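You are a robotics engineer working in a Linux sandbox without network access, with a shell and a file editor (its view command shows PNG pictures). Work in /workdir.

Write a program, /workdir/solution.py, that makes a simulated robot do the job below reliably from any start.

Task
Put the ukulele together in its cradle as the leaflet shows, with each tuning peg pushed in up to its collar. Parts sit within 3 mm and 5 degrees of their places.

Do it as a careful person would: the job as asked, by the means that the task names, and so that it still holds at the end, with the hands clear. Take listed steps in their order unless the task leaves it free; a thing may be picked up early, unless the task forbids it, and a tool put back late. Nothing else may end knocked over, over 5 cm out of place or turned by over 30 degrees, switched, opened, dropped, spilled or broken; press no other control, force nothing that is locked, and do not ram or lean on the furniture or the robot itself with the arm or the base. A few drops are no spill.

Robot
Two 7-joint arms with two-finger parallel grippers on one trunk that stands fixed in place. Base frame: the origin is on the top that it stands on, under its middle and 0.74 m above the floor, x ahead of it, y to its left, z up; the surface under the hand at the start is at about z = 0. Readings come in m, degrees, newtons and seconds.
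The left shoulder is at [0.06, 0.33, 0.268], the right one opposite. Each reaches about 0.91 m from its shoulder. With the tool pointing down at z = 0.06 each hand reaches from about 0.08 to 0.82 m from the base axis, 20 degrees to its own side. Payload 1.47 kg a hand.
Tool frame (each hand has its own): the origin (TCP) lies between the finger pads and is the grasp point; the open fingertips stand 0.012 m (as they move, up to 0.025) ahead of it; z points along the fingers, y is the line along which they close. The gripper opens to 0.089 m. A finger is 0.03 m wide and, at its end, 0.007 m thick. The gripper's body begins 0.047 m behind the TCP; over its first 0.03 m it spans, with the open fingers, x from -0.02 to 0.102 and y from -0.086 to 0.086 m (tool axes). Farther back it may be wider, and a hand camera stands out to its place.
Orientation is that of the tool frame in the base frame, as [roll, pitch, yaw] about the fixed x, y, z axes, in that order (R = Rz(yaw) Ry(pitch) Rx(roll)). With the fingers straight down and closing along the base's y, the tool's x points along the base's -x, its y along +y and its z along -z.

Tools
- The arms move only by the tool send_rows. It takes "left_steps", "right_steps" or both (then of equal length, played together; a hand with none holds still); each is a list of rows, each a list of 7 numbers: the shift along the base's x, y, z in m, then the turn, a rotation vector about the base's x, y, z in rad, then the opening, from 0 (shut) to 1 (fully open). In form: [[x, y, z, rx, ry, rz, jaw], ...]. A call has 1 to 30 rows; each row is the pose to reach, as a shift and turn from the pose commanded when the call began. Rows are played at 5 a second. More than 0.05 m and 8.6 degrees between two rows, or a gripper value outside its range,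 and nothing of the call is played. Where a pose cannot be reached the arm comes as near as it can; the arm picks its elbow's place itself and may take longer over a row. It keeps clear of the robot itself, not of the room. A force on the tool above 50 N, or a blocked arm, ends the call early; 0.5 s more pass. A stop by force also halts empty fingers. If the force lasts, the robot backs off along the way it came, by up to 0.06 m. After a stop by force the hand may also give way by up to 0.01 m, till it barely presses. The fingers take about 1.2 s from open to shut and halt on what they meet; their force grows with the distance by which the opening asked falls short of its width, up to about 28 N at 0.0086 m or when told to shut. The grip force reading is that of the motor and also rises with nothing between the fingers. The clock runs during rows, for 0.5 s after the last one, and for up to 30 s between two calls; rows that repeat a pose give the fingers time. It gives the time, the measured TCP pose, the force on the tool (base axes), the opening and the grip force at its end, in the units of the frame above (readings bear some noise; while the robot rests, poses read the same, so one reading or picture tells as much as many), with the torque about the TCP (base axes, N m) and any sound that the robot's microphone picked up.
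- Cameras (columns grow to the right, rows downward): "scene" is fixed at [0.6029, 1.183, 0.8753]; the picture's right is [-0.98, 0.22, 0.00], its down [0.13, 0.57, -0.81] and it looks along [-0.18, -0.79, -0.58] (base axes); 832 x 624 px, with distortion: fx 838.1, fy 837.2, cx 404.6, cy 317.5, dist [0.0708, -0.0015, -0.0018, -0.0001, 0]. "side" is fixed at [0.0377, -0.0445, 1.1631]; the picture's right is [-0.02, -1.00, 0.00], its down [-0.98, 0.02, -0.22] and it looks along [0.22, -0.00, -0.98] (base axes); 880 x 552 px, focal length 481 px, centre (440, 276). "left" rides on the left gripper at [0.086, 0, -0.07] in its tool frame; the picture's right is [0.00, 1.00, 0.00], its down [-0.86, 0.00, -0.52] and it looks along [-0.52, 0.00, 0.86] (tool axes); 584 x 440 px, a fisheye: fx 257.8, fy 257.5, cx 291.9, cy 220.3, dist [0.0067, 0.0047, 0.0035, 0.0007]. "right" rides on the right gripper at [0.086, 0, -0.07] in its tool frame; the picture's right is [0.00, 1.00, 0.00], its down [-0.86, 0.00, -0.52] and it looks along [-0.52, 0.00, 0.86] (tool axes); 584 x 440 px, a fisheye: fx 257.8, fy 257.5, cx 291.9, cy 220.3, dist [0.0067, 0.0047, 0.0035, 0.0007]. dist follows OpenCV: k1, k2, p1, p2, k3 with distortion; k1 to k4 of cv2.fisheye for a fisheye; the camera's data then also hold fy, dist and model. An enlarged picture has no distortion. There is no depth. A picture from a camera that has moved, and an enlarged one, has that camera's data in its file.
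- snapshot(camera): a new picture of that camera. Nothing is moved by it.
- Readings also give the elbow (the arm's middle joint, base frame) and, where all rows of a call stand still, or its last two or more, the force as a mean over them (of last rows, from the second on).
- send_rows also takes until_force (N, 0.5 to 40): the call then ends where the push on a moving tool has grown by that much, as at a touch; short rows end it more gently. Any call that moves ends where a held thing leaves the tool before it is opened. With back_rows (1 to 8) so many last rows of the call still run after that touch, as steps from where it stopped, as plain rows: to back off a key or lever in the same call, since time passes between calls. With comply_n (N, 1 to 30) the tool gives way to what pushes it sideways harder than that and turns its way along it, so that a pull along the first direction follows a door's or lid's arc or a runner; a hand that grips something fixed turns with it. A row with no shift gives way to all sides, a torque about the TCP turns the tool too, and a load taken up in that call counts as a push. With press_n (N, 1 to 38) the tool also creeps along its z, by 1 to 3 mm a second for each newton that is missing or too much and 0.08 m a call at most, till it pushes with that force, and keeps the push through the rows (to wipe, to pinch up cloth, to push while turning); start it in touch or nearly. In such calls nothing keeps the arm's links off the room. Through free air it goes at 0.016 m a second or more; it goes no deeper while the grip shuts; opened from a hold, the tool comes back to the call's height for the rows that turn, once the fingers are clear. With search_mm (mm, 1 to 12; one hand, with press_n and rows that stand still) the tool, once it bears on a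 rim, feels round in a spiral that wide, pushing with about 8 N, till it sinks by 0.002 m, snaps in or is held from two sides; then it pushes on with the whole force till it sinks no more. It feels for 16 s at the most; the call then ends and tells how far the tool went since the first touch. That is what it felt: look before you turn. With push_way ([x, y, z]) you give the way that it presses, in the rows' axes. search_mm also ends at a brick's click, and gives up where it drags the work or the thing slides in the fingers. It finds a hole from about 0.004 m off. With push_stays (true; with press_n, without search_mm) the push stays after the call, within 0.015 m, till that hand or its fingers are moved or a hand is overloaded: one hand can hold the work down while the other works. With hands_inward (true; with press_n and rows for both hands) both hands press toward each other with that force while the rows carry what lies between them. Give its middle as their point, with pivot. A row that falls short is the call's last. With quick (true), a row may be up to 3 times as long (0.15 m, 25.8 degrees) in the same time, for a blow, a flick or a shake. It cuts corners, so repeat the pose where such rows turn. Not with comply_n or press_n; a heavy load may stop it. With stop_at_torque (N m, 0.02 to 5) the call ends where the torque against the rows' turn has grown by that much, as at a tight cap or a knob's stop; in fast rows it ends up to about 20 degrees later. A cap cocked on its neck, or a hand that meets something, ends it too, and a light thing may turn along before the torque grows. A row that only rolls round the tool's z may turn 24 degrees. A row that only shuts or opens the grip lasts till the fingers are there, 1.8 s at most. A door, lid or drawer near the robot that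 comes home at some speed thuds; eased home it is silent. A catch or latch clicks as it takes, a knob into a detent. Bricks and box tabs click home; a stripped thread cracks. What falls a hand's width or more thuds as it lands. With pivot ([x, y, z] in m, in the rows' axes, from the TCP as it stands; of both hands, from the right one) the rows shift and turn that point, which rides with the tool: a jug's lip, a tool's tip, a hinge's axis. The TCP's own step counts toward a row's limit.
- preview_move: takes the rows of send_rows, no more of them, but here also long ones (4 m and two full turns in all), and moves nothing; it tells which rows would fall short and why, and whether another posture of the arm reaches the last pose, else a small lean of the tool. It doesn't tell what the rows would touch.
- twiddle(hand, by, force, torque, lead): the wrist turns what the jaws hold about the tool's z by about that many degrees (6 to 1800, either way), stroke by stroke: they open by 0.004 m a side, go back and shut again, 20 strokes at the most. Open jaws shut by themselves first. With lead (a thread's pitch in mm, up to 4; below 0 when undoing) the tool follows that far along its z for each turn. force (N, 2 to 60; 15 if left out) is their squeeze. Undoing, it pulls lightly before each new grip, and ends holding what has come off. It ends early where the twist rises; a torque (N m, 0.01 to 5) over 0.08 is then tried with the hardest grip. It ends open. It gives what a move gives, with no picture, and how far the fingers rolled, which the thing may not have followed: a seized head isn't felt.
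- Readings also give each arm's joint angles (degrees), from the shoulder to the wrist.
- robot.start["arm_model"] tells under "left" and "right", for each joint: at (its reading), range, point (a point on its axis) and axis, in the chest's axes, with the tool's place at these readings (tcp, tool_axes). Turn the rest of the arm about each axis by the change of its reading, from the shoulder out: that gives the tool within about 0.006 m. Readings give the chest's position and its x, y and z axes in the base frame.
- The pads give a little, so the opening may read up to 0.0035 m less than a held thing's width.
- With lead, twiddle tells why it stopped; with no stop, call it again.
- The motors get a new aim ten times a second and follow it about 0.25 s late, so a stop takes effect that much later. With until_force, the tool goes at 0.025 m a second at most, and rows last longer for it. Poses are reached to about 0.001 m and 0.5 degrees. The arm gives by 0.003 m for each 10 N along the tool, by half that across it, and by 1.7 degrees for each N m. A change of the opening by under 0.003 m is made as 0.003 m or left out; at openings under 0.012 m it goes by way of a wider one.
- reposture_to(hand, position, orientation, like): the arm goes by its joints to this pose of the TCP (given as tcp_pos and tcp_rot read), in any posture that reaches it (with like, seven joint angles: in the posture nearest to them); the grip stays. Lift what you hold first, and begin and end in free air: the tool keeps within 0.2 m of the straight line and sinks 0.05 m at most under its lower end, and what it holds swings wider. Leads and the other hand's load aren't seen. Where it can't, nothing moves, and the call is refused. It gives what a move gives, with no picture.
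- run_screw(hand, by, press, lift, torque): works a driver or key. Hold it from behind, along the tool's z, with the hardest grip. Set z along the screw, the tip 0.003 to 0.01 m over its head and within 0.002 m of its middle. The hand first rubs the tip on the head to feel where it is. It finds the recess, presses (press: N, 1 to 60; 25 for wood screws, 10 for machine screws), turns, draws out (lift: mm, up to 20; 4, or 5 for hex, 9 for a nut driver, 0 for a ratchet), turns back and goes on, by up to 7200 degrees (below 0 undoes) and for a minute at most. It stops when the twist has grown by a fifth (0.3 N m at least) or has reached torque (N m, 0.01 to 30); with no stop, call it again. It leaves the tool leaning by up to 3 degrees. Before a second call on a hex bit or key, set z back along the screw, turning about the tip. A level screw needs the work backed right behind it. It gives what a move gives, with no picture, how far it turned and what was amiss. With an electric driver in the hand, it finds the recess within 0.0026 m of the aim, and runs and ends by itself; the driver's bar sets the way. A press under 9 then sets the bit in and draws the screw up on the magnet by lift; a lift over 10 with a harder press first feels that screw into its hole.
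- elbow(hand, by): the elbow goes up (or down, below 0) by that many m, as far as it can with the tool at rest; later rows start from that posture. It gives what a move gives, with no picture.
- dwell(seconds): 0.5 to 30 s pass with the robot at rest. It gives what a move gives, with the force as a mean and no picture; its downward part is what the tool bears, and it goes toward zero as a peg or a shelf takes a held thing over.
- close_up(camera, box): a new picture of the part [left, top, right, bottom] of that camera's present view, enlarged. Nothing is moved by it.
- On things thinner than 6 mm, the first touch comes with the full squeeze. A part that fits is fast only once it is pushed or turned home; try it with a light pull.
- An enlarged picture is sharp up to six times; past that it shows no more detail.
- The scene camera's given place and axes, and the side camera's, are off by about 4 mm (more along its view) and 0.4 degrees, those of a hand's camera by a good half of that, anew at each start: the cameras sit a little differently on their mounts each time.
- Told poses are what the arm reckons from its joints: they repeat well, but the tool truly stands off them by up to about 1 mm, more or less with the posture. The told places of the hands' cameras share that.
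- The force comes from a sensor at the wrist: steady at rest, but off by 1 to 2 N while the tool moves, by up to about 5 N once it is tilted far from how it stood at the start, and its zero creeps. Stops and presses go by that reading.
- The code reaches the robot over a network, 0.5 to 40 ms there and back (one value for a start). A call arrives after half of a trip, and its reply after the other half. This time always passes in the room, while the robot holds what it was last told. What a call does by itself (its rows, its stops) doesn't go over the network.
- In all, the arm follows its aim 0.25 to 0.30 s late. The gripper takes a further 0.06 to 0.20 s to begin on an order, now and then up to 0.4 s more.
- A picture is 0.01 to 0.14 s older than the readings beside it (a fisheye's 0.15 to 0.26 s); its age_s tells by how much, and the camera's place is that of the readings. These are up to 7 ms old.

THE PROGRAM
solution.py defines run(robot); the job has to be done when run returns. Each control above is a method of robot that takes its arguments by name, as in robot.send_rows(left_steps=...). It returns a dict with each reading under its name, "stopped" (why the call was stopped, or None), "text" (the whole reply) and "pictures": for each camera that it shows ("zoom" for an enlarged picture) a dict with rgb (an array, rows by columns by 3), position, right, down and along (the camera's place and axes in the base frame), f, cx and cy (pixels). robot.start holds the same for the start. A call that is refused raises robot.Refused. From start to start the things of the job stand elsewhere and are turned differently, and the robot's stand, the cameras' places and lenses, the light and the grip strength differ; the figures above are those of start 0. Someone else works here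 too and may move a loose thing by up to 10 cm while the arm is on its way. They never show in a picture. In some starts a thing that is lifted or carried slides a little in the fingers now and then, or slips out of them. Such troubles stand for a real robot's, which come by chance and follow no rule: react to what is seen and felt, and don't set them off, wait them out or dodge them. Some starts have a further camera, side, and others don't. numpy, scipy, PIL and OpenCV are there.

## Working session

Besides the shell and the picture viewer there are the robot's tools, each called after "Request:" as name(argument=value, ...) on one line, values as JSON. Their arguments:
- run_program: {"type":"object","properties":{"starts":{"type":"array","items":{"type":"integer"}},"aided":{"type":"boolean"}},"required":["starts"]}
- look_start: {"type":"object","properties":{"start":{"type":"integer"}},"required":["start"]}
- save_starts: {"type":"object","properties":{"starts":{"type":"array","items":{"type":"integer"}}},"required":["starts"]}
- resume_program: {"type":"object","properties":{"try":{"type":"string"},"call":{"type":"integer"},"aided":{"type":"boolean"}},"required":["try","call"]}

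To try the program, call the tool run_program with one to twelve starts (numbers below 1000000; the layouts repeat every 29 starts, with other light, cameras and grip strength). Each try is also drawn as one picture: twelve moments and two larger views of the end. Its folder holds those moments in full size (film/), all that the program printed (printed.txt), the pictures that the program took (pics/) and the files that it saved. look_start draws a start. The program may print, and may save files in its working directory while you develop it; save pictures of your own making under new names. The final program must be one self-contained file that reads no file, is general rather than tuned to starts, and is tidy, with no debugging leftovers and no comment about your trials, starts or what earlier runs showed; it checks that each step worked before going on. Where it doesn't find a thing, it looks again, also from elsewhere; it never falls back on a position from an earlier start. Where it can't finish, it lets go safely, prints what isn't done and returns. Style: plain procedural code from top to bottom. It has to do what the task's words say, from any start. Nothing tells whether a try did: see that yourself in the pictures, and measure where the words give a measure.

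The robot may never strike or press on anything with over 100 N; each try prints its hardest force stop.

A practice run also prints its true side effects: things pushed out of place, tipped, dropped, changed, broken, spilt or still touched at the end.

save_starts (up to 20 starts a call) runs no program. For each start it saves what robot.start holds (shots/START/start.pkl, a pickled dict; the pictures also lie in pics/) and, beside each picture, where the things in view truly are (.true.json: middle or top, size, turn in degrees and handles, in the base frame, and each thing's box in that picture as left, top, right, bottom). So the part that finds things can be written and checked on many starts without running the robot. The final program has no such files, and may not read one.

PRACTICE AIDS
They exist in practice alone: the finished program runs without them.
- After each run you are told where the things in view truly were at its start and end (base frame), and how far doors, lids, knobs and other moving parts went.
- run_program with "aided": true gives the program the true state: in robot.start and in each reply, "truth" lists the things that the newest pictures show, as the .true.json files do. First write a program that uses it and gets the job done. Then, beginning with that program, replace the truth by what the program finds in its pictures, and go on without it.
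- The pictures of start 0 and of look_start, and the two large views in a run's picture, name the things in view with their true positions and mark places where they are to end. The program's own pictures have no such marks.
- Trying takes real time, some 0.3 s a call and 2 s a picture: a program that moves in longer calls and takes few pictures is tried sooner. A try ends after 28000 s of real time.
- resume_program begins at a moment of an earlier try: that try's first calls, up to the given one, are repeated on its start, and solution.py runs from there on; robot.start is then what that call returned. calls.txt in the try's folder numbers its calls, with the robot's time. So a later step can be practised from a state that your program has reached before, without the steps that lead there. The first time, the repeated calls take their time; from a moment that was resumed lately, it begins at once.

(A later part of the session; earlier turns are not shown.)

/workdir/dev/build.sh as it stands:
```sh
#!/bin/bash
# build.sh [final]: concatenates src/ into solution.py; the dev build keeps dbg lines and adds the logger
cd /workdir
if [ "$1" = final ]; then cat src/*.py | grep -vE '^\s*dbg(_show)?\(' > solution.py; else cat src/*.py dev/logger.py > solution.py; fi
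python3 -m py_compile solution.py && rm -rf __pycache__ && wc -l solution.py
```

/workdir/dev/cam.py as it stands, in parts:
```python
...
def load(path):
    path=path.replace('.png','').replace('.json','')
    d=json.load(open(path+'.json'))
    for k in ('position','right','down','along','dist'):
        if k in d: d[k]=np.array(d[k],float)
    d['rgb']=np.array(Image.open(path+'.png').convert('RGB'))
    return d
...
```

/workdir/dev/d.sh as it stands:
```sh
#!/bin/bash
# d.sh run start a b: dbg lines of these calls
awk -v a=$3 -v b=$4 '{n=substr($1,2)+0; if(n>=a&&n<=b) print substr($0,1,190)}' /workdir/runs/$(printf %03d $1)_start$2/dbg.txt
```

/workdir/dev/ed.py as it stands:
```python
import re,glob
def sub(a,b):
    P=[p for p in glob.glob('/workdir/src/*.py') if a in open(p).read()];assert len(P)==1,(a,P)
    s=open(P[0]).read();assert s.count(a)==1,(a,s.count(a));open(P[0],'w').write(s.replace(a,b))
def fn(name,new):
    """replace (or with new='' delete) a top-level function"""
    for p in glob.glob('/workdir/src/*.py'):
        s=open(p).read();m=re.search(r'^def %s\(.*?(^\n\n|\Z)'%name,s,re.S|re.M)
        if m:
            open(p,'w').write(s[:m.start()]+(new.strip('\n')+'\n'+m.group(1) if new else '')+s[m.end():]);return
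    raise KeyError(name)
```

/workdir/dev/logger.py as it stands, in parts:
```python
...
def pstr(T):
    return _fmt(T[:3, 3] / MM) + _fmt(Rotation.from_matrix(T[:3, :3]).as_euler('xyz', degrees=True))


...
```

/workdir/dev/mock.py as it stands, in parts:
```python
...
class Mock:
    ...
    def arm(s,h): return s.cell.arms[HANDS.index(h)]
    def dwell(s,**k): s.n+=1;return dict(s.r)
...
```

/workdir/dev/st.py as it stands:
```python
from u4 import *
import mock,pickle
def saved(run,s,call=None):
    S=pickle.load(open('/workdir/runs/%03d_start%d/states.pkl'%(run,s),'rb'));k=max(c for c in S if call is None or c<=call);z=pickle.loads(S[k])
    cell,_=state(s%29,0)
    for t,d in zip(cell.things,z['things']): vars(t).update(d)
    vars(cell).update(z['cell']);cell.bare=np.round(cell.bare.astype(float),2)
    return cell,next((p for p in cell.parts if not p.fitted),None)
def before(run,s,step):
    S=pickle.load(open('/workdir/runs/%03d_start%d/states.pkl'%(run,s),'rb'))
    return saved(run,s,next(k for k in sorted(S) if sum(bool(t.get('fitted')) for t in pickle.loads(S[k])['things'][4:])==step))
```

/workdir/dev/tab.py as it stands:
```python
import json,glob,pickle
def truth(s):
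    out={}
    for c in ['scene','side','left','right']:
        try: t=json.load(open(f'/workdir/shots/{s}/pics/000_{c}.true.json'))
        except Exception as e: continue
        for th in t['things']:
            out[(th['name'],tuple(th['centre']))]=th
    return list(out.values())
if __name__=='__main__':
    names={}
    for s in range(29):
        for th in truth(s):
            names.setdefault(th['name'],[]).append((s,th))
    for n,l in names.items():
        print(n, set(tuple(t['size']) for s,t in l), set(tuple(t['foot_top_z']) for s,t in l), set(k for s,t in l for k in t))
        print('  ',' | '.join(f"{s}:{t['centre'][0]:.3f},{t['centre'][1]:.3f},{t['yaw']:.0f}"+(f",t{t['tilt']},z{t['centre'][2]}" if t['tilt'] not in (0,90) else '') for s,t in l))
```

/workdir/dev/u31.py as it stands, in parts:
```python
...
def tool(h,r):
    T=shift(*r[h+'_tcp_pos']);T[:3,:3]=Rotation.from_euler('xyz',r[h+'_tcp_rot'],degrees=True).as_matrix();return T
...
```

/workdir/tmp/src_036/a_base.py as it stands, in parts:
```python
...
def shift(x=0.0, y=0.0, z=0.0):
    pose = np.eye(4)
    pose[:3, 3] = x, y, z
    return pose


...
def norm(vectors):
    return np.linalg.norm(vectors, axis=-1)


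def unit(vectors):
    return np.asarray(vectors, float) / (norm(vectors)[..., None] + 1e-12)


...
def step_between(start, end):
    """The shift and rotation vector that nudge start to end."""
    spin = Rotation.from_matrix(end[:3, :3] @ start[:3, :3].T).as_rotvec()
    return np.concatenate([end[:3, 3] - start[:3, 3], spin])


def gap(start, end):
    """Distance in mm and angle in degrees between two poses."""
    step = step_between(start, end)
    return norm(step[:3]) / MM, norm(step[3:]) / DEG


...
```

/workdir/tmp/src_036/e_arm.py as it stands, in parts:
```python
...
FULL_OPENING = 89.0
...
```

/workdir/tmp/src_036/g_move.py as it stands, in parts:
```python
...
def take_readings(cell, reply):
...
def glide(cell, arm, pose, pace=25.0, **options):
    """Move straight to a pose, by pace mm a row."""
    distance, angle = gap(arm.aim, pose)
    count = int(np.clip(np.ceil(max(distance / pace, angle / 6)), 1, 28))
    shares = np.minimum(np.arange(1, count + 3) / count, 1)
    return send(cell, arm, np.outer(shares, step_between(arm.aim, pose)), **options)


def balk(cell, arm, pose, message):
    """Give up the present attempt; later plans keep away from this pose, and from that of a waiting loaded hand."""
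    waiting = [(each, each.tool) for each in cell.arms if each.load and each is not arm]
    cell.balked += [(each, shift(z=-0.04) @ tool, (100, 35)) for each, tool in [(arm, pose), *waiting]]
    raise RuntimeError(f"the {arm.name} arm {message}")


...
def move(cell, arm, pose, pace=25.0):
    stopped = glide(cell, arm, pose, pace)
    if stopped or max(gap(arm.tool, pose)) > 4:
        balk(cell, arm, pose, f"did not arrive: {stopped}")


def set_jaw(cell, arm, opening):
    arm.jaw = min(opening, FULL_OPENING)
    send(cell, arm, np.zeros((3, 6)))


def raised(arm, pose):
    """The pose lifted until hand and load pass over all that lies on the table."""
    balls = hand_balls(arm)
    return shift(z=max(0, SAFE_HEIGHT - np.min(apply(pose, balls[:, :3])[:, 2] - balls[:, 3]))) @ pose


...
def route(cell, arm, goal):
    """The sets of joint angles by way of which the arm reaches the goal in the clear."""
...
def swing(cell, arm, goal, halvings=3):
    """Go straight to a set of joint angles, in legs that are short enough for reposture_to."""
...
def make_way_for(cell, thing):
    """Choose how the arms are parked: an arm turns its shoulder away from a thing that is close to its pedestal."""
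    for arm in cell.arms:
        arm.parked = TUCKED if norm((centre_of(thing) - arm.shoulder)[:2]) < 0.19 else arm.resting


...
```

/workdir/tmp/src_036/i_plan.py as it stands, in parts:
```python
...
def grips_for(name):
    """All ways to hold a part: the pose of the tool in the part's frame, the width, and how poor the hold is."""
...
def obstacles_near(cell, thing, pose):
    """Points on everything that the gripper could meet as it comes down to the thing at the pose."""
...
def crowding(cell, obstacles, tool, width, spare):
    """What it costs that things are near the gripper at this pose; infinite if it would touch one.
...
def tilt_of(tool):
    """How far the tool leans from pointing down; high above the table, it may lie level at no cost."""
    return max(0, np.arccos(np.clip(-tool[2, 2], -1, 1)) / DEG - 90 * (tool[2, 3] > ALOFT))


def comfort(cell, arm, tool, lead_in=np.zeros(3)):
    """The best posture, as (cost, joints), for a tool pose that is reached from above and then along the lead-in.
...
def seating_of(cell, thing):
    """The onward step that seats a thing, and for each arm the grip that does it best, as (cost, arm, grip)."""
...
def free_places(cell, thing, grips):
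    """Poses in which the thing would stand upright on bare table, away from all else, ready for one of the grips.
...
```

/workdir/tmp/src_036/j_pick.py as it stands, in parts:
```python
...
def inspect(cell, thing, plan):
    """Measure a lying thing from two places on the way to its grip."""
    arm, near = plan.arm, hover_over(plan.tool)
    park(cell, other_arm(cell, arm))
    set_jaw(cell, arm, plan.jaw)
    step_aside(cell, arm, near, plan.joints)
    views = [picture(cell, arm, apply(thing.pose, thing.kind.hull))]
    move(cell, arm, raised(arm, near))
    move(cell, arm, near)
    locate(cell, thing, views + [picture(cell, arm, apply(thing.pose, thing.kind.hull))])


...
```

```bash
cd /workdir/dev; cat > u37.py <<'E'
import pickle,glob,numpy as np
from scipy.spatial.transform import Rotation
n=0;rows=[]
for d in sorted(glob.glob('/workdir/runs/0*/log.pkl')):
    L=pickle.load(open(d,'rb'))
    for i,(name,kw,r) in enumerate(L):
        if name=='preview_move' and n<400:
            n+=1
            if n in(1,2,30,90): print(d,i,{k:(v if k=='text' else '.') for k,v in r.items()})
        for a in 'left','right':
            if a+'_tcp_pos' in r and name=='send_rows':
                p=np.array(r[a+'_tcp_pos']);dd=min(np.hypot(p[0]-.06,p[1]-s*.33) for s in(1,-1))
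                if dd<.124 and p[2]<.11: rows.append((round(dd*1e3),d.split('/')[-2],i,a,(p*1e3).round().tolist(),r[a+'_tcp_rot'],'body' in r['text']))
seen=set()
for r in sorted(rows):
    if (r[0],r[1],r[3],r[6]) not in seen: seen.add((r[0],r[1],r[3],r[6]));print(*r)
E
python3 u37.py | cut -c1-700; grep -n "rosette" ../src/c_parts*.py; cat resume.py | head -40
```

```text
/workdir/runs/018_start46/log.pkl 9 {'stopped': '.', 'text': 'left hand would fall short: row 23, 24, 25, 26, 27, 28, 29, 30 (row 23: the arm would meet the other arm; short by 0.005 m and 0.0 degrees; no clear posture reaches the last pose from here)', 'left hand would fall short': '.', 'truth': '.'}
/workdir/runs/018_start46/log.pkl 10 {'stopped': '.', 'text': 'left hand would fall short: row 22, 23, 24, 25, 26, 27, 28, 29, 30 (row 22: the arm would meet the other arm; short by 0.007 m and 0.0 degrees; no clear posture reaches the last pose from here)', 'left hand would fall short': '.', 'truth': '.'}
/workdir/runs/018_start46/log.pkl 40 {'stopped': '.', 'text': "left hand would fall short: row 14, 15, 16, 17, 18, 19, 20, 21, 22, 23, 24, 25, 26, 27, 28, 29, 30 (row 14: the arm would meet the robot's body; short by 0.005 m and 0.0 degrees; no clear posture reaches the last pose from here)", 'left hand would fall short': '.', 'truth': '.'}
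/workdir/runs/018_start46/log.pkl 109 {'stopped': '.', 'text': "right hand would fall short: row 20, 21, 22, 23, 24, 25, 26, 27, 28, 29, 30 (row 20: the arm would meet the robot's body; short by 0.006 m and 0.0 degrees; no clear posture reaches the last pose from here)", 'right hand would fall short': '.', 'truth': '.'}
105 022_start102 295 left [165.0, -334.0, 55.0] [179.8, 29.8, 1.7] False
106 022_start102 296 left [166.0, -334.0, 33.0] [179.8, 29.8, 1.8] False
106 024_start167 464 left [118.0, -241.0, 30.0] [179.9, 29.9, 49.2] False
107 022_start102 301 left [167.0, -334.0, 68.0] [179.7, 29.9, 1.7] False
107 024_start167 463 left [119.0, -241.0, 52.0] [-179.7, 30.3, 49.5] False
107 026_start196 605 left [119.0, -241.0, 52.0] [-179.6, 29.9, 49.1] False
107 034_start283 529 left [118.0, -240.0, 52.0] [-179.9, 29.9, 48.5] False
108 027_start225 539 left [119.0, -239.0, 52.0] [-179.9, 30.0, 48.8] False
110 036_start304 378 right [164.0, -366.0, 48.0] [-179.9, 30.0, -28.9] False
111 036_start304 379 right [165.0, -366.0, 27.0] [-179.9, 30.1, -28.4] False
112 023_start117 652 right [165.0, -370.0, 104.0] [-179.7, 29.7, -42.7] True
113 023_start117 624 right [166.0, -370.0, 31.0] [-179.9, 29.8, -42.8] False
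113 023_start117 627 right [166.0, -369.0, 47.0] [-179.9, 29.8, -42.8] True
114 023_start117 623 right [167.0, -370.0, 55.0] [-179.9, 29.9, -42.8] True
114 023_start117 625 right [166.0, -370.0, 31.0] [-179.8, 29.8, -42.7] False
114 036_start305 375 left [174.0, -328.0, 53.0] [179.5, 30.0, 22.0] True
114 036_start305 391 right [174.0, -333.0, 53.0] [-179.7, 29.9, -22.9] True
114 036_start305 393 right [174.0, -334.0, 51.0] [-179.7, 29.9, -22.9] False
116 022_start102 309 left [176.0, -332.0, 83.0] [179.9, 30.0, 1.7] False
116 023_start131 320 left [176.0, -330.0, 47.0] [179.7, 15.0, -5.4] False
116 026_start175 669 left [174.0, -350.0, 55.0] [179.9, 15.0, 46.8] False
116 026_start175 670 left [174.0, -350.0, 55.0] [179.9, 15.0, 46.8] True
117 022_start91 391 right [64.0, -213.0, 59.0] [179.7, 30.0, 36.5] False
117 023_start131 324 left [176.0, -330.0, 55.0] [-179.9, 15.0, -5.4] False
117 026_start175 633 left [175.0, -351.0, 55.0] [179.9, 15.0, 47.0] False
117 026_start175 634 left [175.0, -351.0, 55.0] [179.9, 15.0, 47.0] True
117 027_start204 618 right [169.0, -372.0, 29.0] [180.0, 29.8, -42.7] False
118 022_start102 256 left [178.0, -332.0, 52.0] [-179.8, 15.0, -8.4] False
118 022_start91 397 right [63.0, -212.0, 72.0] [-179.9, 29.8, 36.6] False
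118 026_start175 687 right [170.0, -374.0, 52.0] [-180.0, 30.0, -42.9] False
118 027_start204 617 right [169.0, -373.0, 52.0] [179.9, 29.7, -42.8] False
119 022_start102 258 left [178.0, -332.0, 30.0] [-179.7, 15.0, -8.4] False
119 022_start91 398 right [66.0, -211.0, 64.0] [-179.9, 29.8, 36.6] False
119 024_start167 460 left [126.0, -232.0, 81.0] [-179.5, 32.9, 48.6] False
119 026_start178 524 left [56.0, -211.0, 34.0] [179.9, 15.3, 125.9] False
120 022_start91 436 right [66.0, -210.0, 37.0] [179.9, 30.1, 36.4] False
120 024_start171 374 left [180.0, -329.0, 48.0] [-179.9, 15.0, -17.1] False
120 026_start175 630 left [179.0, -344.0, 86.0] [179.9, 15.0, 47.0] False
120 026_start178 523 left [56.0, -210.0, 56.0] [-179.6, 15.0, 126.0] False
121 022_start102 253 left [181.0, -333.0, 85.0] [177.5, 15.2, -26.2] False
121 023_start120 378 right [56.0, -209.0, 57.0] [-179.9, 14.9, 126.3] False
121 023_start131 317 left [181.0, -330.0, 82.0] [177.7, 14.6, -20.5] False
121 024_start171 375 left [180.0, -328.0, 26.0] [-179.9, 15.0, -17.1] False
121 026_start175 648 left [180.0, -345.0, 85.0] [-179.9, 15.1, 47.1] False
121 034_start283 517 left [128.0, -230.0, 83.0] [153.1, 0.7, -42.1] False
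122 022_start91 442 right [69.0, -209.0, 63.0] [179.9, 30.1, 36.0] False
122 027_start225 536 left [129.0, -229.0, 81.0] [-180.0, 29.3, 48.7] False
123 022_start91 416 right [53.0, -208.0, 89.0] [179.9, 15.3, 126.7] False
123 034_start283 526 left [128.0, -228.0, 81.0] [-179.9, 30.0, 48.9] False
124 022_start91 463 right [70.0, -207.0, 68.0] [-179.9, 29.9, 36.0] False
124 026_start196 602 left [129.0, -227.0, 79.0] [-179.9, 32.8, 48.6] False
124 034_start291 548 left [182.0, -350.0, 31.0] [167.4, -14.7, -130.5] False
124 035_start262 568 left [182.0, -349.0, 61.0] [167.6, -14.6, -130.3] False
../src/c_parts2.py:12:# The rosette looks round, but it and its hole have facets; it lies free in the hole only where they match.
../src/c_parts2.py:49:    "rosette": kind_of(ring_model(), [ROSEWOOD], circle(23.7, (0, 0, 0)), [lying(12)],
# resume.py run start call [steps]: dev build that restores the cell of that moment and does so many more steps
import sys,pickle,base64,zlib,subprocess,numpy as np
n,s,c=map(int,sys.argv[1:4]);steps=int(sys.argv[4]) if len(sys.argv)>4 else 1;d='/workdir/runs/%03d_start%d/'%(n,s)
L=pickle.load(open(d+'log.pkl','rb'));S=pickle.load(open(d+'states.pkl','rb'));k=max(x for x in S if x<=c);z=pickle.loads(S[k])
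nf=sum(bool(t.get('fitted')) for t in z['things']);z0=next(y for y in (pickle.loads(S[x]) for x in sorted(S)) if sum(bool(t.get('fitted')) for t in y['things'])==nf)
z['first']=next(t['pose'] for t in z0['things'] if t.get('fitted') is False or t.get('fitted') is np.False_);z['start']={k:L[0][2][k] for k in('arm_model','chest position')}
subprocess.run(['/workdir/dev/build.sh'])
open('/workdir/solution.py','a').write(f'''

_Z = _pk.loads(__import__('zlib').decompress(__import__('base64').b64decode({base64.b64encode(zlib.compress(pickle.dumps(z)))!r})))
_new_cell, _assemble = new_cell, assemble


def new_cell(robot):
    robot.start = dict(robot.dwell(seconds=0.5), **_Z['start']); _LOG[0][2].update(_Z['start'])
    cell = _new_cell(robot)
    for t, d in zip(cell.things + cell.arms, _Z['things'] + _Z['arms']): vars(t).update(d)
    vars(cell).update(_Z['cell']); cell.bare = np.round(cell.bare.astype(float), 2)
    for a in cell.arms: a.aim, a.jaw = a.tool, a.opening
    p = next(p for p in cell.parts if not p.fitted); p.taken_from, p.strayed = [_Z['first']], True
    return cell


def survey(cell): pass
_pers = persevere


def persevere(cell, action, *a):
    n = [0]
    def act(*b):
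        n[0] += 1
        if n[0] > 3: raise KeyError("enough")
        return action(*b)
    return _pers(cell, act, *a)


def assemble(cell):
    stand_clear(cell)
    if {steps}: install_missing(cell, [p for p in cell.parts if not p.fitted][:{steps}])
    else: _assemble(cell)
```

```bash
cd /workdir/dev; cat > e1.py <<'E'
from ed import *
fn('fly','''def rise(cell, arm):
    """Lift the hand over everything on the table; close to a pedestal it may have to draw away from that first."""
    def lacking():
        return gap(arm.tool, raised(arm, arm.tool))[0]

    if lacking() > 3:
        glide(cell, arm, raised(arm, arm.tool))
    for _ in range(3):
        outward = min(((arm.tool[:3, 3] - each.shoulder) * [1, 1, 0] for each in cell.arms), key=norm)
        if lacking() > 10 and norm(outward) < 0.25:
            glide(cell, arm, shift(*0.015 * unit(outward)) @ arm.tool @ shift(z=-0.02), 3, until_force=5)
            glide(cell, arm, raised(arm, arm.tool))
    if lacking() > 50:
        balk(cell, arm, arm.tool, "cannot rise")


def fly(cell, arm, goal):
    """Go to a set of joint angles, over the top of everything on the table."""
    rise(cell, arm)
    for stop in route(cell, arm, goal):
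        cell.first_out = arm
        swing(cell, arm, stop)
    take_readings(cell, cell.robot.dwell(seconds=0.5))
''')
sub('''def set_jaw(cell, arm, opening):''','''def falls_short(cell, arm, poses):
    """Whether the robot foresees that the tool would not get to these poses, one after the other."""
    rows = [[*map(float, step_between(arm.aim, pose)), float(arm.jaw / FULL_OPENING)] for pose in poses]
    return "would fall short" in cell.robot.preview_move(**{arm.name + "_steps": rows})["text"]


def set_jaw(cell, arm, opening):''')
sub('''    set_jaw(cell, arm, plan.jaw)
    move(cell, arm, above)
    glide(cell, arm, plan.tool, 2.5, until_force=6)
''','''    set_jaw(cell, arm, plan.jaw)
    if falls_short(cell, arm, [above, plan.tool, above]):
        cell.balked.append((arm, plan.tool, (12, 10)))
        raise RuntimeError(f"the {arm.name} arm would not get to the {thing.name}")
    move(cell, arm, above)
    glide(cell, arm, plan.tool, 2.5, until_force=6)
''')
E
python3 e1.py; grep -n "def __getattr__\|preview\|def dwell" mock.py; python3 resume.py 36 305 398 2; ./d.sh 36 300 255 345 | cut -c1-210; ./d.sh 36 306 1590 1775 | grep -E "examined|TROUBLE|RESULT|found|plan|locate|grasped" | cut -c1-200
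```

```text
24:    def dwell(s,**k): s.n+=1;return dict(s.r)
2583 solution.py
resume call 398 state 380
[255] sight 4 [0.9 0.85] host [0.06 -0.22 0.02 0.04 -0.0 -0.01] part [-0.08 -0.57 8.6 4.18 0.09 0.02]
[255] seen 40.54 [0.4 -0.88 39.88 4.04 0.21 -0.02]
[261] sight 4 [0.91 0.83] host [-0.01 -0.09 0.16 -0.02 0.0 -0.01] part [-0.06 0.06 -0.08 0.04 -0.18 -0.05]
[266] sight 4 [0.94 0.85] host [-0.01 0.13 -0.02 -0.0 -0.0 0.0] part [0.36 0.05 0.3 0.12 0.06 -0.02]
[268] fed 31.79 of 36 [0.48 0.5 31.8 -0.09 0.0 -0.08]
[272] sight 4 [0.93 0.85] host [-0.02 0.15 -0.01 0.0 -0.0 0.0] part [-0.01 -0.15 8.02 3.81 -0.07 -0.04]
[272] seen 40.44 [0.49 0.2 39.83 3.72 -0.06 -0.11]
[278] sight 4 [0.92 0.84] host [0.02 -0.08 0.03 0.02 -0.0 0.0] part [-0.29 -0.23 -0.14 0.09 -0.02 -0.01]
[283] sight 4 [0.93 0.85] host [0.03 -0.06 0.0 0.02 -0.0 0.01] part [0.15 -0.01 0.12 -0.01 0.05 0.08]
[285] fed 31.96 of 36 [-0.33 0.37 31.94 0.16 0.16 0.08]
[289] sight 4 [0.93 0.85] host [0.02 0.09 -0.05 0.01 0.0 0.0] part [0.22 -0.21 7.92 3.86 -0.05 -0.04]
[289] seen 40.57 [-0.14 0.08 39.91 4.01 0.1 0.05]
[290] TROUBLE the neck does not go in @ install/install/lower_in
[298] SAYS stopped in row 20 (right hand): touch
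[304] plan neck right True 5.07 1.36 38.32 47.32 [130.0 0.0 17.76][180.0 0.0 -0.0] [60.0 15.0 -6.0 130.0 -45.0 29.0 -84.0]
[312] resting [0.3 0.39 0.25 0.26 0.26 0.29 0.35 0.62]
[312] locate neck 0.62 [534.93 50.63 3.18][-180.0 0.35 177.33] moved [120.72 179.7]
[312] plan neck
[312] ways [5.6 10.14 14.56 18.46 21.06 20.86 19.84 20.21 20.08 18.68 15.72 12.4 8.85 12.77 16.81 20.86 22.52 22.79 22.44 22.4 21.32 18.84 14.17 9.73]
[312] drag neck right 0.92 [-39.96 1.87 0.0] [400.02 56.93 48.7][180.0 0.0 177.33]
[316] TROUBLE the right arm did not arrive: None @ install/install/fetch/pick_up/drag_clear/travel/move/balk
[320] plan neck
[332] resting [0.78 0.49 0.29 0.29 0.28 0.28 0.7 0.61]
[332] locate neck 0.78 [534.15 54.4 43.94][-0.07 2.5 177.99] moved [40.94 179.91]
[332] plan neck right True 3.37 1.36 38.32 47.32 [130.0 0.0 17.76][180.0 0.0 180.0] [53.0 23.0 -4.0 119.0 -1.0 37.0 52.0]
[342] resting [0.78 0.39 0.35 0.45 0.33 0.32 0.64 0.55]
[342] locate neck 0.78 [534.36 53.53 43.91][0.02 2.46 177.8] moved [0.89 0.22]
[342] plan neck right True 2.97 1.36 38.32 47.32 [130.0 0.0 17.76][180.0 0.0 180.0] [53.0 23.0 -4.0 119.0 -1.0 37.0 52.0]
[1604] plan rosette left True 2.23 0.0 57.8 66.8 [0.0 0.0 15.24][180.0 0.0 180.0] [79.0 19.0 -2.0 131.0 1.0 31.0 84.0]
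[1613] locate rosette 0.86 [160.27 -119.67 11.05][-0.01 0.01 -172.13] moved [0.85 0.42]
[1613] plan rosette left True 2.26 0.0 57.8 66.8 [0.0 0.0 15.24][180.0 0.0 -0.0] [80.0 19.0 -3.0 131.0 2.0 31.0 84.0]
[1618] grasped 58.1 57.8 [-0.1 -0.2 0.4]
[1623] grasped 57.3 57.8 [-0.1 -0.5 0.4]
[1628] grasped 57.3 57.8 [-0.1 -0.4 0.4]
[1633] grasped 57.7 57.8 [-0.3 -0.4 0.5]
[1638] grasped 57.7 57.8 [-0.1 1.0 4.1]
[1643] grasped 57.0 57.8 [-0.1 -0.5 0.4]
[1650] TROUBLE the rosette cannot be made out at its seat @ install/install/bring_to_seat/sight_seat
[1661] plan rosette left True 2.63 0.0 57.8 66.8 [0.0 0.0 15.24][180.0 0.0 -0.0] [78.0 19.0 -1.0 131.0 1.0 30.0 96.0]
[1670] locate rosette 0.88 [163.86 -121.37 11.12][0.04 -0.06 19.51] moved [4.45 0.3]
[1670] plan rosette left True 2.19 0.0 57.8 66.8 [0.0 0.0 15.24][180.0 0.0 -0.0] [79.0 19.0 -1.0 130.0 1.0 31.0 96.0]
[1675] grasped 57.0 57.8 [-0.3 -0.3 0.3]
[1712] RESULT rosette -0.4 [-0.22 -0.07 -0.49 0.02 -0.28 0.05]
[1727] examined peg True -0.24 [0.24 0.21 -0.39 -0.85 0.15 -0.06]
[1727] examined peg True -0.28 [0.28 0.13 -0.39 -1.79 0.18 -0.05]
[1727] examined peg True -0.02 [0.02 -0.52 -0.38 0.48 -0.28 0.54]
[1727] examined peg True -0.01 [0.01 -0.1 -0.03 -0.45 -0.62 0.12]
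[1742] examined string guide True 0.04 [-0.48 -0.38 -0.22 -1.67 -0.92 0.24]
[1757] examined fretboard True 0.04 [-0.4 -0.09 0.01 0.5 0.04 0.28]
[1769] examined rosette True -0.31 [-0.13 0.02 -0.46 -0.07 0.46 -0.13]
[1769] examined bridge True -0.01 [-0.02 -0.26 -0.11 1.82 -0.2 -0.01]
[1769] examined saddle True 0.63 [0.12 -0.47 0.48 3.43 -0.45 -0.18]
```

Request:
resume_program(try="runs/036_start305", call=398)

```text
start 305: the program crashed; ended at 820 s after 76 calls; force stops 0; side effects: none; picture: runs/037_start305/film.png
truly, at the start (base frame, m): spruce brace middle [0.203, -0.204, 0.008], turned 90.0 degrees; ukulele neck middle [0.475, -0.097, 0.03], turned -90.0 degrees; spruce soundboard middle [0.34, 0.499, 0.019], turned 173.0 degrees; rosette ring middle [0.168, -0.331, 0.006], turned -94.0 degrees; ukulele bridge middle [0.156, 0.089, 0.005], turned 158.0 degrees; fretboard middle [0.482, 0.205, 0.017], turned -91.0 degrees; white saddle middle [0.383, -0.06, 0.008], turned -168.0 degrees; black string guide middle [0.343, -0.123, 0.008], turned 113.0 degrees; tuning peg middle [0.314, -0.332, 0.02], turned -90.0 degrees; tuning peg middle [0.394, -0.332, 0.02], turned -90.0 degrees; tuning peg middle [0.314, -0.388, 0.02], turned -90.0 degrees; tuning peg middle [0.385, -0.366, 0.011], turned -89.0 degrees; ukulele body middle [0.32, 0.18, 0.034], turned -90.0 degrees; leaflet middle [0.637, 0.071, 0.133], turned -91.0 degrees
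truly, at the end (base frame, m): spruce brace middle [0.32, 0.2, 0.052], turned 90.0 degrees; ukulele neck middle [0.321, -0.077, 0.044], turned -90.0 degrees; spruce soundboard middle [0.32, 0.181, 0.062], turned -90.0 degrees; rosette ring middle [0.168, -0.331, 0.006], turned -94.0 degrees; ukulele bridge middle [0.156, 0.089, 0.005], turned 158.0 degrees; fretboard middle [0.482, 0.205, 0.017], turned -91.0 degrees; white saddle middle [0.383, -0.06, 0.008], turned -168.0 degrees; black string guide middle [0.159, -0.121, 0.008], turned -150.0 degrees; tuning peg middle [0.314, -0.332, 0.02], turned -90.0 degrees; tuning peg middle [0.394, -0.332, 0.02], turned -90.0 degrees; tuning peg middle [0.314, -0.388, 0.02], turned -90.0 degrees; tuning peg middle [0.385, -0.366, 0.011], turned -89.0 degrees
Traceback (most recent call last):
  File "solution.py", line 2578, in run
    _run(_Proxy(robot))
    ~~~~^^^^^^^^^^^^^^^
  File "solution.py", line 2494, in run
    assemble(cell)
    ~~~~~~~~^^^^^^
  File "solution.py", line 2615, in assemble
    if 2: install_missing(cell, [p for p in cell.parts if not p.fitted][:2])
          ~~~~~~~~~~~~~~~^^^^^^^^^^^^^^^^^^^^^^^^^^^^^^^^^^^^^^^^^^^^^^^^^^^
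  File "solution.py", line 2468, in install_missing
    persevere(cell, install, part)
    ~~~~~~~~~^^^^^^^^^^^^^^^^^^^^^
  File "solution.py", line 2610, in persevere
    return _pers(cell, act, *a)
  File "solution.py", line 2456, in persevere
    return action(cell, *arguments)
  File "solution.py", line 2608, in act
    if n[0] > 3: raise KeyError("enough")
                 ^^^^^^^^^^^^^^^^^^^^^^^^
KeyError: 'enough'
```

```bash
cd /workdir/dev; cut -c1-230 ../runs/037_start305/dbg.txt | grep -v "^ " | head -50; ./d.sh 36 300 150 256 | cut -c1-200 | tail -32
```

```text
[3] SAYS right hand out of reach, approached as far as the arm can: row 1 (row 1: the arm would meet the robot's body; short by 0.023 m and 0.0 degrees)
[25] still there? 0.59 [0.61 0.68]
[25] plan rosette left detour 12.27 0.7 57.8 66.8 [5.26 -0.0 16.12][180.0 30.0 -0.0] [52.0 57.0 30.0 77.0 5.0 49.0 88.0]
[38] resting [0.79 0.79]
[38] locate rosette 0.79 [167.72 -330.9 11.25][0.03 -0.01 -0.22] moved [0.57 0.73]
[38] plan rosette left detour 11.67 0.4 57.8 66.8 [4.75 -0.0 15.23][180.0 30.0 -0.0] [50.0 58.0 32.0 77.0 5.0 49.0 88.0]
[40] SAYS left hand would fall short: row 1, 2, 3 (row 1: the arm would meet the robot's body; short by 0.004 m and 0.0 degrees; no clear posture reaches the last pose from here; i
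[40] TROUBLE the left arm would not get to the rosette @ act/install/install/fetch/pick_up/grasp/close_on/shut_on
[45] plan rosette right detour 15.47 0.7 57.8 66.8 [-5.26 0.0 16.12][180.0 30.0 180.0] [102.0 81.0 -91.0 167.0 66.0 104.0 -44.0]
[54] resting [0.93 0.93]
[54] locate rosette 0.93 [166.68 -330.36 11.4][0.01 0.04 -0.32] moved [1.18 0.11]
[54] plan rosette right detour 15.93 0.7 57.8 66.8 [-5.26 0.0 16.12][180.0 30.0 180.0] [102.0 82.0 -91.0 168.0 66.0 104.0 -44.0]
[56] SAYS right hand would fall short: row 1, 2 (row 1: the arm would meet the robot's body; short by 0.006 m and 0.0 degrees; no clear posture reaches the last pose from here; it 
[56] TROUBLE the right arm would not get to the rosette @ act/install/install/fetch/pick_up/grasp/close_on/shut_on
[60] plan rosette right detour 16.93 0.7 57.8 66.8 [-5.26 0.0 16.12][180.0 30.0 180.0] [129.0 59.0 -95.0 171.0 52.0 77.0 -52.0]
[69] resting [0.89 0.89]
[69] locate rosette 0.89 [166.72 -331.12 11.21][-0.01 -0.0 -0.34] moved [0.78 0.05]
[69] plan rosette right detour 16.72 0.7 57.8 66.8 [-5.26 0.0 16.12][180.0 30.0 180.0] [129.0 58.0 -95.0 171.0 52.0 76.0 -52.0]
[71] SAYS right hand would fall short: row 1, 2 (row 1: the arm would meet the robot's body; short by 0.005 m and 0.0 degrees; no clear posture reaches the last pose from here; it 
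[71] TROUBLE the right arm would not get to the rosette @ act/install/install/fetch/pick_up/grasp/close_on/shut_on
[76] Traceback (most recent call last):
KeyError: 'enough'

[76] real 109.8 cpu 27.09 MB 549
[167] fed 8.21 of 13 [0.05 0.19 8.08 -0.02 -0.13 0.26]
[169] sight 2 [0.83 0.81] host [0.16 -0.18 -0.18 0.01 0.01 0.0] part [-0.05 -0.45 -0.05 0.33 0.2 0.16]
[169] seen 8.26 [-0.16 -0.07 8.2 0.3 0.06 0.42]
[170] SAYS stopped in row 16 (left hand): touch
[170] fed -0.14 of 13 [0.33 0.05 -0.2 0.3 0.06 -0.08]
[172] sight 2 [0.82 0.86] host [0.1 0.07 -0.17 0.01 -0.01 -0.0] part [0.1 0.2 -0.37 -0.03 -0.07 0.02]
[172] seen -0.4 [0.34 0.18 -0.4 0.27 -0.01 -0.06]
[176] sight 2 [0.85 0.89] host [-0.02 -0.15 0.12 -0.02 0.02 -0.02] part [-0.13 -0.47 0.06 0.93 0.05 -0.02]
[176] RESULT brace -0.44 [0.22 -0.14 -0.47 1.21 0.02 -0.05]
[176] in the way? saddle 3.92 1.86
[176] plan neck right True 3.26 1.36 38.32 47.32 [130.0 0.0 17.76][180.0 0.0 -0.0] [54.0 21.0 -4.0 120.0 0.0 38.0 -128.0]
[188] resting [0.69 0.65 0.26 0.22 0.28 0.22 0.65 0.65]
[188] locate neck 0.65 [519.24 54.0 40.9][-0.02 0.76 177.94] moved [1.25 0.8]
[188] plan neck right True 2.83 1.36 38.32 47.32 [130.0 0.0 17.76][180.0 0.0 -0.0] [52.0 21.0 -2.0 120.0 0.0 38.0 -128.0]
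[193] grasped 38.4 38.32 [-0.7 0.5 0.7]
[195] held 0.73 [-0.12 -0.26 -1.62 -0.4 -0.65 -0.26]
[202] sight 2 [0.88 0.88] host [0.08 -0.7 -0.12 -0.03 -0.0 -0.02] part [-1.11 -0.44 0.55 0.12 -0.09 -0.07]
[210] sight 4 [0.9 0.82] host [0.0 -0.04 0.09 0.02 -0.01 0.01] part [0.09 2.49 12.43 3.65 -0.15 -0.14]
[215] sight 4 [0.93 0.85] host [0.08 -0.1 0.11 0.02 0.01 -0.01] part [0.46 -0.21 0.12 0.05 -0.08 -0.09]
[217] fed 31.17 of 36 [0.19 0.55 31.18 -0.05 0.21 0.01]
[221] sight 4 [0.92 0.84] host [0.1 -0.04 -0.06 0.02 0.01 -0.01] part [0.07 -0.54 8.69 4.2 0.02 0.05]
[221] seen 40.61 [0.15 0.05 39.93 4.13 0.22 0.08]
[227] sight 4 [0.93 0.84] host [0.03 0.05 -0.14 0.0 -0.0 -0.0] part [-0.2 0.22 -0.26 0.0 -0.08 -0.01]
[232] sight 4 [0.94 0.85] host [0.06 -0.16 -0.03 0.02 -0.01 -0.01] part [-0.11 -0.08 -0.08 0.06 0.12 -0.0]
[234] fed 31.65 of 36 [-0.35 0.0 31.65 -0.03 0.07 0.09]
[238] sight 4 [0.9 0.84] host [-0.08 0.14 0.06 0.0 -0.02 -0.0] part [0.03 -0.09 8.26 3.85 -0.04 -0.02]
[238] seen 40.48 [-0.22 -0.23 39.86 3.82 0.06 0.07]
[244] sight 4 [0.94 0.83] host [-0.05 -0.07 0.15 0.01 -0.02 -0.0] part [-0.2 -0.24 0.22 0.05 -0.08 -0.0]
[249] sight 4 [0.94 0.86] host [0.02 0.03 0.01 0.01 0.0 0.0] part [0.17 -0.04 0.21 0.15 0.03 -0.01]
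[251] fed 31.28 of 36 [0.54 -0.56 31.3 -0.1 0.12 -0.06]
[255] sight 4 [0.9 0.85] host [0.06 -0.22 0.02 0.04 -0.0 -0.01] part [-0.08 -0.57 8.6 4.18 0.09 0.02]
[255] seen 40.54 [0.4 -0.88 39.88 4.04 0.21 -0.02]
```

```bash
cd /workdir/dev; ./d.sh 36 306 0 1606 | grep -E "rosette|TROUBLE|found|still there" | cut -c1-200 | tail -30; python3 ry.py 2>/dev/null | tail -3
```

```text
[129] found saddle [(0.57, [76.0, 98.0, 8.0]), (0.42, [-29.0, 332.0, 7.0]), (0.42, [550.0, 171.0, 5.0])]
[143] found string guide [(0.4, [449.0, 420.0, 13.0]), (0.38, [327.0, 465.0, 11.0]), (0.34, [355.0, 24.0, 10.0])]
[206] TROUBLE the fingers met something beside the brace @ install/install/fetch/pick_up/grasp/close_on/shut_on
[255] plan rosette left detour 4.59 0.0 57.8 66.8 [0.0 0.0 15.24][180.0 0.0 -0.0] [70.0 41.0 -1.0 92.0 -0.0 48.0 72.0]
[266] locate rosette 0.77 [280.26 -235.46 11.18][-0.0 -0.0 2.77] moved [2.05 1.6]
[266] plan rosette left detour 4.19 0.0 57.8 66.8 [0.0 0.0 15.24][180.0 0.0 -0.0] [68.0 41.0 1.0 93.0 -1.0 46.0 72.0]
[289] TROUBLE there is no grip on the string guide @ put_aside/pick_up/drag_clear/miss
[305] still there? 0.51 [3.37 1.58]
[305] found string guide [(0.45, [356.0, 25.0, 15.0]), (0.44, [467.0, 6.0, 10.0]), (0.35, [483.0, 109.0, 7.0])]
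[498] plan rosette right True 2.54 0.0 57.8 66.8 [0.0 0.0 15.24][180.0 0.0 180.0] [68.0 -3.0 3.0 162.0 0.0 21.0 -4.0]
[509] locate rosette 0.9 [159.02 -40.37 10.97][-0.01 0.03 -83.16] moved [1.99 0.46]
[509] plan rosette right True 2.19 0.0 57.8 66.8 [0.0 0.0 15.24][180.0 0.0 180.0] [66.0 -4.0 6.0 162.0 1.0 21.0 -4.0]
[546] RESULT rosette -0.42 [-0.19 -0.25 -0.46 0.01 0.13 0.22]
[566] TROUBLE the bridge slipped out of the fingers @ install/install/bring_to_seat/step_aside/travel/fly/swing/take_readings
[583] still there? 0.21 [4.52 44.45]
[583] found bridge [(0.8, [251.0, -118.0, 4.0]), (0.34, [243.0, -106.0, 18.0]), (0.34, [247.0, -115.0, 37.0])]
[670] TROUBLE the saddle is not home @ install/install
[701] examined rosette True -0.49 [-0.21 -0.34 -0.55 0.07 0.15 0.03]
[957] TROUBLE the peg slipped out of the fingers @ install/install/bring_to_seat/step_aside/travel/fly/glide/send/take_readings
[974] still there? 0.1 [3.26 0.77]
[974] found peg [(0.59, [195.0, -135.0, 7.0]), (0.3, [188.0, -124.0, 26.0]), (0.27, [291.0, -151.0, 70.0])]
[1152] TROUBLE the left arm has no clear way @ install/install/start_peg/stand_against/travel/fly/route/balk
[1547] examined rosette False -0.49 [-0.21 -0.34 -0.55 0.07 0.15 0.03]
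[1559] still there? 0.16 [3.93 2.28]
[1559] found rosette [(0.8, [284.0, 162.0, 68.0]), (0.08, [321.0, 67.0, 69.0]), (0.06, [319.0, 37.0, 71.0])]
[1559] plan rosette right toppled 8.31 0.0 44.5 53.5 [0.0 -0.0 -28.94][0.0 0.0 180.0] [64.0 23.0 2.0 111.0 -3.0 46.0 -24.0]
[1567] locate rosette 0.78 [283.64 161.58 62.28][-179.59 0.48 0.14] moved [0.15 2.62]
[1567] plan rosette right toppled 7.89 0.0 44.5 53.5 [0.0 -0.0 -28.94][0.0 0.0 180.0] [62.0 23.0 4.0 111.0 -1.0 46.0 -24.0]
[1579] plan rosette left detour 7.82 0.25 57.8 66.8 [-5.0 0.0 15.24][180.0 0.0 180.0] [-3.0 8.0 15.0 149.0 100.0 83.0 0.0]
[1604] plan rosette left True 2.23 0.0 57.8 66.8 [0.0 0.0 15.24][180.0 0.0 180.0] [79.0 19.0 -2.0 131.0 1.0 31.0 84.0]
022:100 Y240bsssf | 022:101 Y211bssfp | 022:102 (slip) | 022:91 Y279bssfp | 022:99 Y346bssfp | 023:116 Y267bs+sfppppp+ | 023:117 Y200bs+ | 023:118 Y261bs+sfpppp!OUTY219 | 023:120 Y170bs!OUTY156sfpppp!OUTY215 | 023:124 (slip)Y173bs+sfpppp!OUTY38 | 023:125 Y312bss+ | 023:128 Y157bs+sfpppp+spp | 023:129 Y287bss+sfpppp | 023:131 Y271b | 023:143 Y210b | 024:154 Y11bs+sfpppp+ | 024:159 Y308bss+sfpppp+ | 024:165 Y26bs+sfpppp!OUT | 024:167 Y193bs+sfppp | 024:170 Y355bs+sfpppp!OUTY295s+ | 024:171 Y327bs+sfppppp!OUTY190s+ | 024:172 Y35bs+sfpppp!OUT(slip) | 026:175 Y213bs+sf | 026:178 Y33bs+sfpppp!OUTY141s+ | 026:179 Y267bs+sfpppp+ | 026:190 Y18bs+sfpppp+ | 026:194 Y338bs+sfpppp+s | 026:196 (slip)Y163bs+sf | 026:201 Y166b | 027:204 Y356bs+sfpppp+ | 027:209 Y194bs+sfpppp!OUTY163+ | 027:211 Y87bs+sfpppp+ | 027:217 Y304bss+sfpppp!OUTY107+ | 027:223 Y26bs+s | 027:225 Y1bs+b+sfpppp!OUTY337+ | 027:230 (slip)Y48bs+s | 
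```

```bash
cd /workdir/dev; ./build.sh; cat > u38.py <<'E'
from st import *
cell,part=saved(36,305,385)
print(part.name,pstr(part.pose))
make_way_for(cell,part)
ob=obstacles_near(cell,part,part.pose);out=[]
for twin,grip in itertools.product(part.kind.twins,grips_for(part.name)):
    tool=part.pose@twin@grip.tool
    if tilt_of(tool)>=50: continue
    for arm in cell.arms:
        near=min(crowding(cell,ob,tool,grip.width+4,s-2)+h for s,h in((4.5,0),(2,1)))
        if near<np.inf:
            c,j=comfort(cell,arm,tool)
            if c<np.inf: out.append((grip.cost+(tilt_of(tool)/25)**2+near+c,arm.name,round(grip.cost,2),round(near,2),round(c,2),pstr(tool),j.round().tolist()))
seen=set()
for o in sorted(out):
    if (o[1],o[5]) not in seen and len(seen)<16: seen.add((o[1],o[5]));print(round(o[0],2),*o[1:])
seating=seating_of(cell,part)
pl=free_places(cell,part,seating.best);print([(round(c,1),pstr(T)) for c,T in sorted(pl,key=lambda x:x[0])[:24:8]])
E
python3 u38.py | cut -c1-260; grep -c "neck does not go in" ../runs/0[23]*/dbg.txt | grep -v ":0"; cat show.py | head -12; grep -E "grasped|RESULT rosette" ../runs/036_start306/dbg.txt | sed -n 4,12p
```

```text
2583 solution.py
rosette [167.74, -330.89, 11.31][0.07, -0.05, -0.11]
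5.01 left 0.4 1.37 1.81 [172.12, -329.1, 26.55][-179.95, 29.93, 22.42] [51.0, 57.0, 32.0, 77.0, 5.0, 49.0, 88.0]
5.2 left 0.7 1.24 1.83 [172.6, -328.91, 27.43][-179.95, 29.93, 22.42] [51.0, 57.0, 32.0, 77.0, 5.0, 49.0, 88.0]
5.45 left 0.25 1.97 1.8 [171.65, -329.3, 25.66][-179.95, 29.93, 22.42] [51.0, 57.0, 32.0, 77.0, 5.0, 49.0, 88.0]
9.01 right 0.4 0.9 6.27 [172.12, -332.74, 26.54][-179.91, 29.98, -22.56] [102.0, 81.0, -91.0, 168.0, 66.0, 103.0, -44.0]
9.13 right 0.7 0.77 6.23 [172.59, -332.94, 27.43][-179.91, 29.98, -22.56] [102.0, 81.0, -91.0, 168.0, 66.0, 103.0, -44.0]
9.62 right 0.4 1.37 6.42 [172.12, -329.1, 26.55][-179.95, 29.93, 22.42] [129.0, 58.0, -95.0, 171.0, 52.0, 76.0, -52.0]
9.67 right 0.25 1.68 6.31 [171.64, -332.54, 25.65][-179.91, 29.98, -22.56] [102.0, 81.0, -91.0, 168.0, 67.0, 103.0, -44.0]
9.74 right 0.7 1.24 6.38 [172.6, -328.91, 27.43][-179.95, 29.93, 22.42] [129.0, 58.0, -95.0, 171.0, 52.0, 76.0, -52.0]
10.11 right 0.25 1.97 6.46 [171.65, -329.3, 25.66][-179.95, 29.93, 22.42] [129.0, 58.0, -95.0, 171.0, 52.0, 75.0, -52.0]
[(np.float64(2.1), '[460.0, -460.0, 12.0][0.0, 0.0, 90.0]'), (np.float64(2.1), '[460.0, -460.0, 12.0][0.0, 0.0, 30.0]'), (np.float64(2.1), '[460.0, -460.0, 12.0][0.0, 0.0, -90.0]')]
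../runs/036_start300/dbg.txt:1
# show.py run start call[:tag] ... : draws the fits logged at these calls
from t7 import *
def loadview(n,s,call,pose,_c={}):
    d=rundir(n,s)
    if d not in _c:
        L=pickle.load(open(d+'/log.pkl','rb'));F=sorted(glob.glob(d+'/pics/*_zoom.png'),key=lambda f:int(f.split('/')[-1].split('_')[0]))
        I=[i for i,(name,kw,r) in enumerate(L) if name=='close_up' and 'refused' not in r];_c[d]=L,dict(zip(I[::-1],F[::-1]))
    L,F=_c[d];c=load(F[call]);c.update(hand=L[call][1]['camera'],tag='wide',i=call);v=mk(c)
    if pose is not None: v.pose=pose
    r=[x[2] for x in L[:call+1] if 'left_tcp_pos' in x[2]][-1];v.tools={}
    for h in HANDS:
        T=shift(*r[h+'_tcp_pos']);T[:3,:3]=Rotation.from_euler('xyz',r[h+'_tcp_rot'],degrees=True).as_matrix();v.tools[h]=T
[393] grasped 38.5 38.32 [0.2 -0.5 0.4]
[448] grasped 57.7 56.5 [0.0 0.7 0.7]
[471] grasped 62.2 62.2 [0.3 -0.5 0.7]
[514] grasped 57.0 57.8 [-0.4 -0.1 0.2]
[546] RESULT rosette -0.42 [-0.19 -0.25 -0.46 0.01 0.13 0.22]
[562] grasped 24.1 24 [0.1 -0.8 0.7]
[598] grasped 24.1 24 [0.9 -1.5 0.8]
[642] grasped 4.1 4 [-0.5 -0.1 0.2]
[716] grasped 5.9 6 [0.3 -0.5 0.4]
```

```bash
cd /workdir/dev; sed -i 's/if n\[0\] > 3: raise/if n[0] > 8: raise/' resume.py; python3 resume.py 36 305 398 1; sed -n 12,40p show.py
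```

```text
2583 solution.py
resume call 398 state 380
        T=shift(*r[h+'_tcp_pos']);T[:3,:3]=Rotation.from_euler('xyz',r[h+'_tcp_rot'],degrees=True).as_matrix();v.tools[h]=T
        v.screens.append((gripper_model(round(r[h+'_opening']*1e3),0,2),T))
    return v
def entries(n,s):
    M=lambda a:CRADLE if a=='cradle' else KINDS[a].model
    for call,tag,vs,name,pose,scr in pickle.load(open(rundir(n,s)+'/show.pkl','rb')):
        yield Record(call=call,tag=tag,name=name,model=M(name),pose=pose,screens=[(M(a),p) for a,p in scr],views=lambda vs=vs:[loadview(n,s,c,p) for c,p in vs])
if __name__=='__main__':
    n=int(sys.argv[1]);ims=[];lab=[]
    for a in sys.argv[2:]:
        s,calls=a.split(':');s=int(s);E=list(entries(n,s))
        for c in calls.split(','):
            raw=c.endswith('r');c=int(c.rstrip('r'));e=[x for x in E if x.call==c]
            for v in (e[0].views() if e else [loadview(n,s,c,None)]):
                ims.append(draw(v,[] if raw else [(x.model,x.pose) for x in e],screens=[(x.model,x.pose) for x in e]+([q for q in e[0].screens if all(q[0] is not x.model for x in e)] if e else [])));lab.append(f'{s}:{v.i}')
    k=len(ims);sheet(ims,min(k,3) if k<=6 else 4 if k<=12 else 6,500 if k<=6 else 400 if k<=12 else 300,labels=lab)
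```

Request:
resume_program(try="runs/036_start305", call=398)

```text
start 305: the program ran to its end; ended at 1053 s after 198 calls; force stops 0; side effects: none; picture: runs/038_start305/film.png
truly, at the start (base frame, m): spruce brace middle [0.203, -0.204, 0.008], turned 90.0 degrees; ukulele neck middle [0.475, -0.097, 0.03], turned -90.0 degrees; spruce soundboard middle [0.34, 0.499, 0.019], turned 173.0 degrees; rosette ring middle [0.168, -0.331, 0.006], turned -94.0 degrees; ukulele bridge middle [0.156, 0.089, 0.005], turned 158.0 degrees; fretboard middle [0.482, 0.205, 0.017], turned -91.0 degrees; white saddle middle [0.383, -0.06, 0.008], turned -168.0 degrees; black string guide middle [0.343, -0.123, 0.008], turned 113.0 degrees; tuning peg middle [0.314, -0.332, 0.02], turned -90.0 degrees; tuning peg middle [0.394, -0.332, 0.02], turned -90.0 degrees; tuning peg middle [0.314, -0.388, 0.02], turned -90.0 degrees; tuning peg middle [0.385, -0.366, 0.011], turned -89.0 degrees; ukulele body middle [0.32, 0.18, 0.034], turned -90.0 degrees; leaflet middle [0.637, 0.071, 0.133], turned -91.0 degrees
truly, at the end (base frame, m): ukulele neck middle [0.321, -0.077, 0.044], turned -90.0 degrees; spruce soundboard middle [0.32, 0.181, 0.062], turned -90.0 degrees; rosette ring middle [0.321, 0.136, 0.061], turned -138.0 degrees; ukulele bridge middle [0.156, 0.089, 0.005], turned 158.0 degrees; fretboard middle [0.482, 0.205, 0.017], turned -91.0 degrees; white saddle middle [0.383, -0.06, 0.008], turned -168.0 degrees; black string guide middle [0.159, -0.121, 0.008], turned -150.0 degrees; tuning peg middle [0.314, -0.332, 0.02], turned -90.0 degrees; tuning peg middle [0.394, -0.332, 0.02], turned -90.0 degrees; tuning peg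 middle [0.314, -0.388, 0.02], turned -90.0 degrees; tuning peg middle [0.385, -0.366, 0.011], turned -89.0 degrees
The ukulele is assembled.
```

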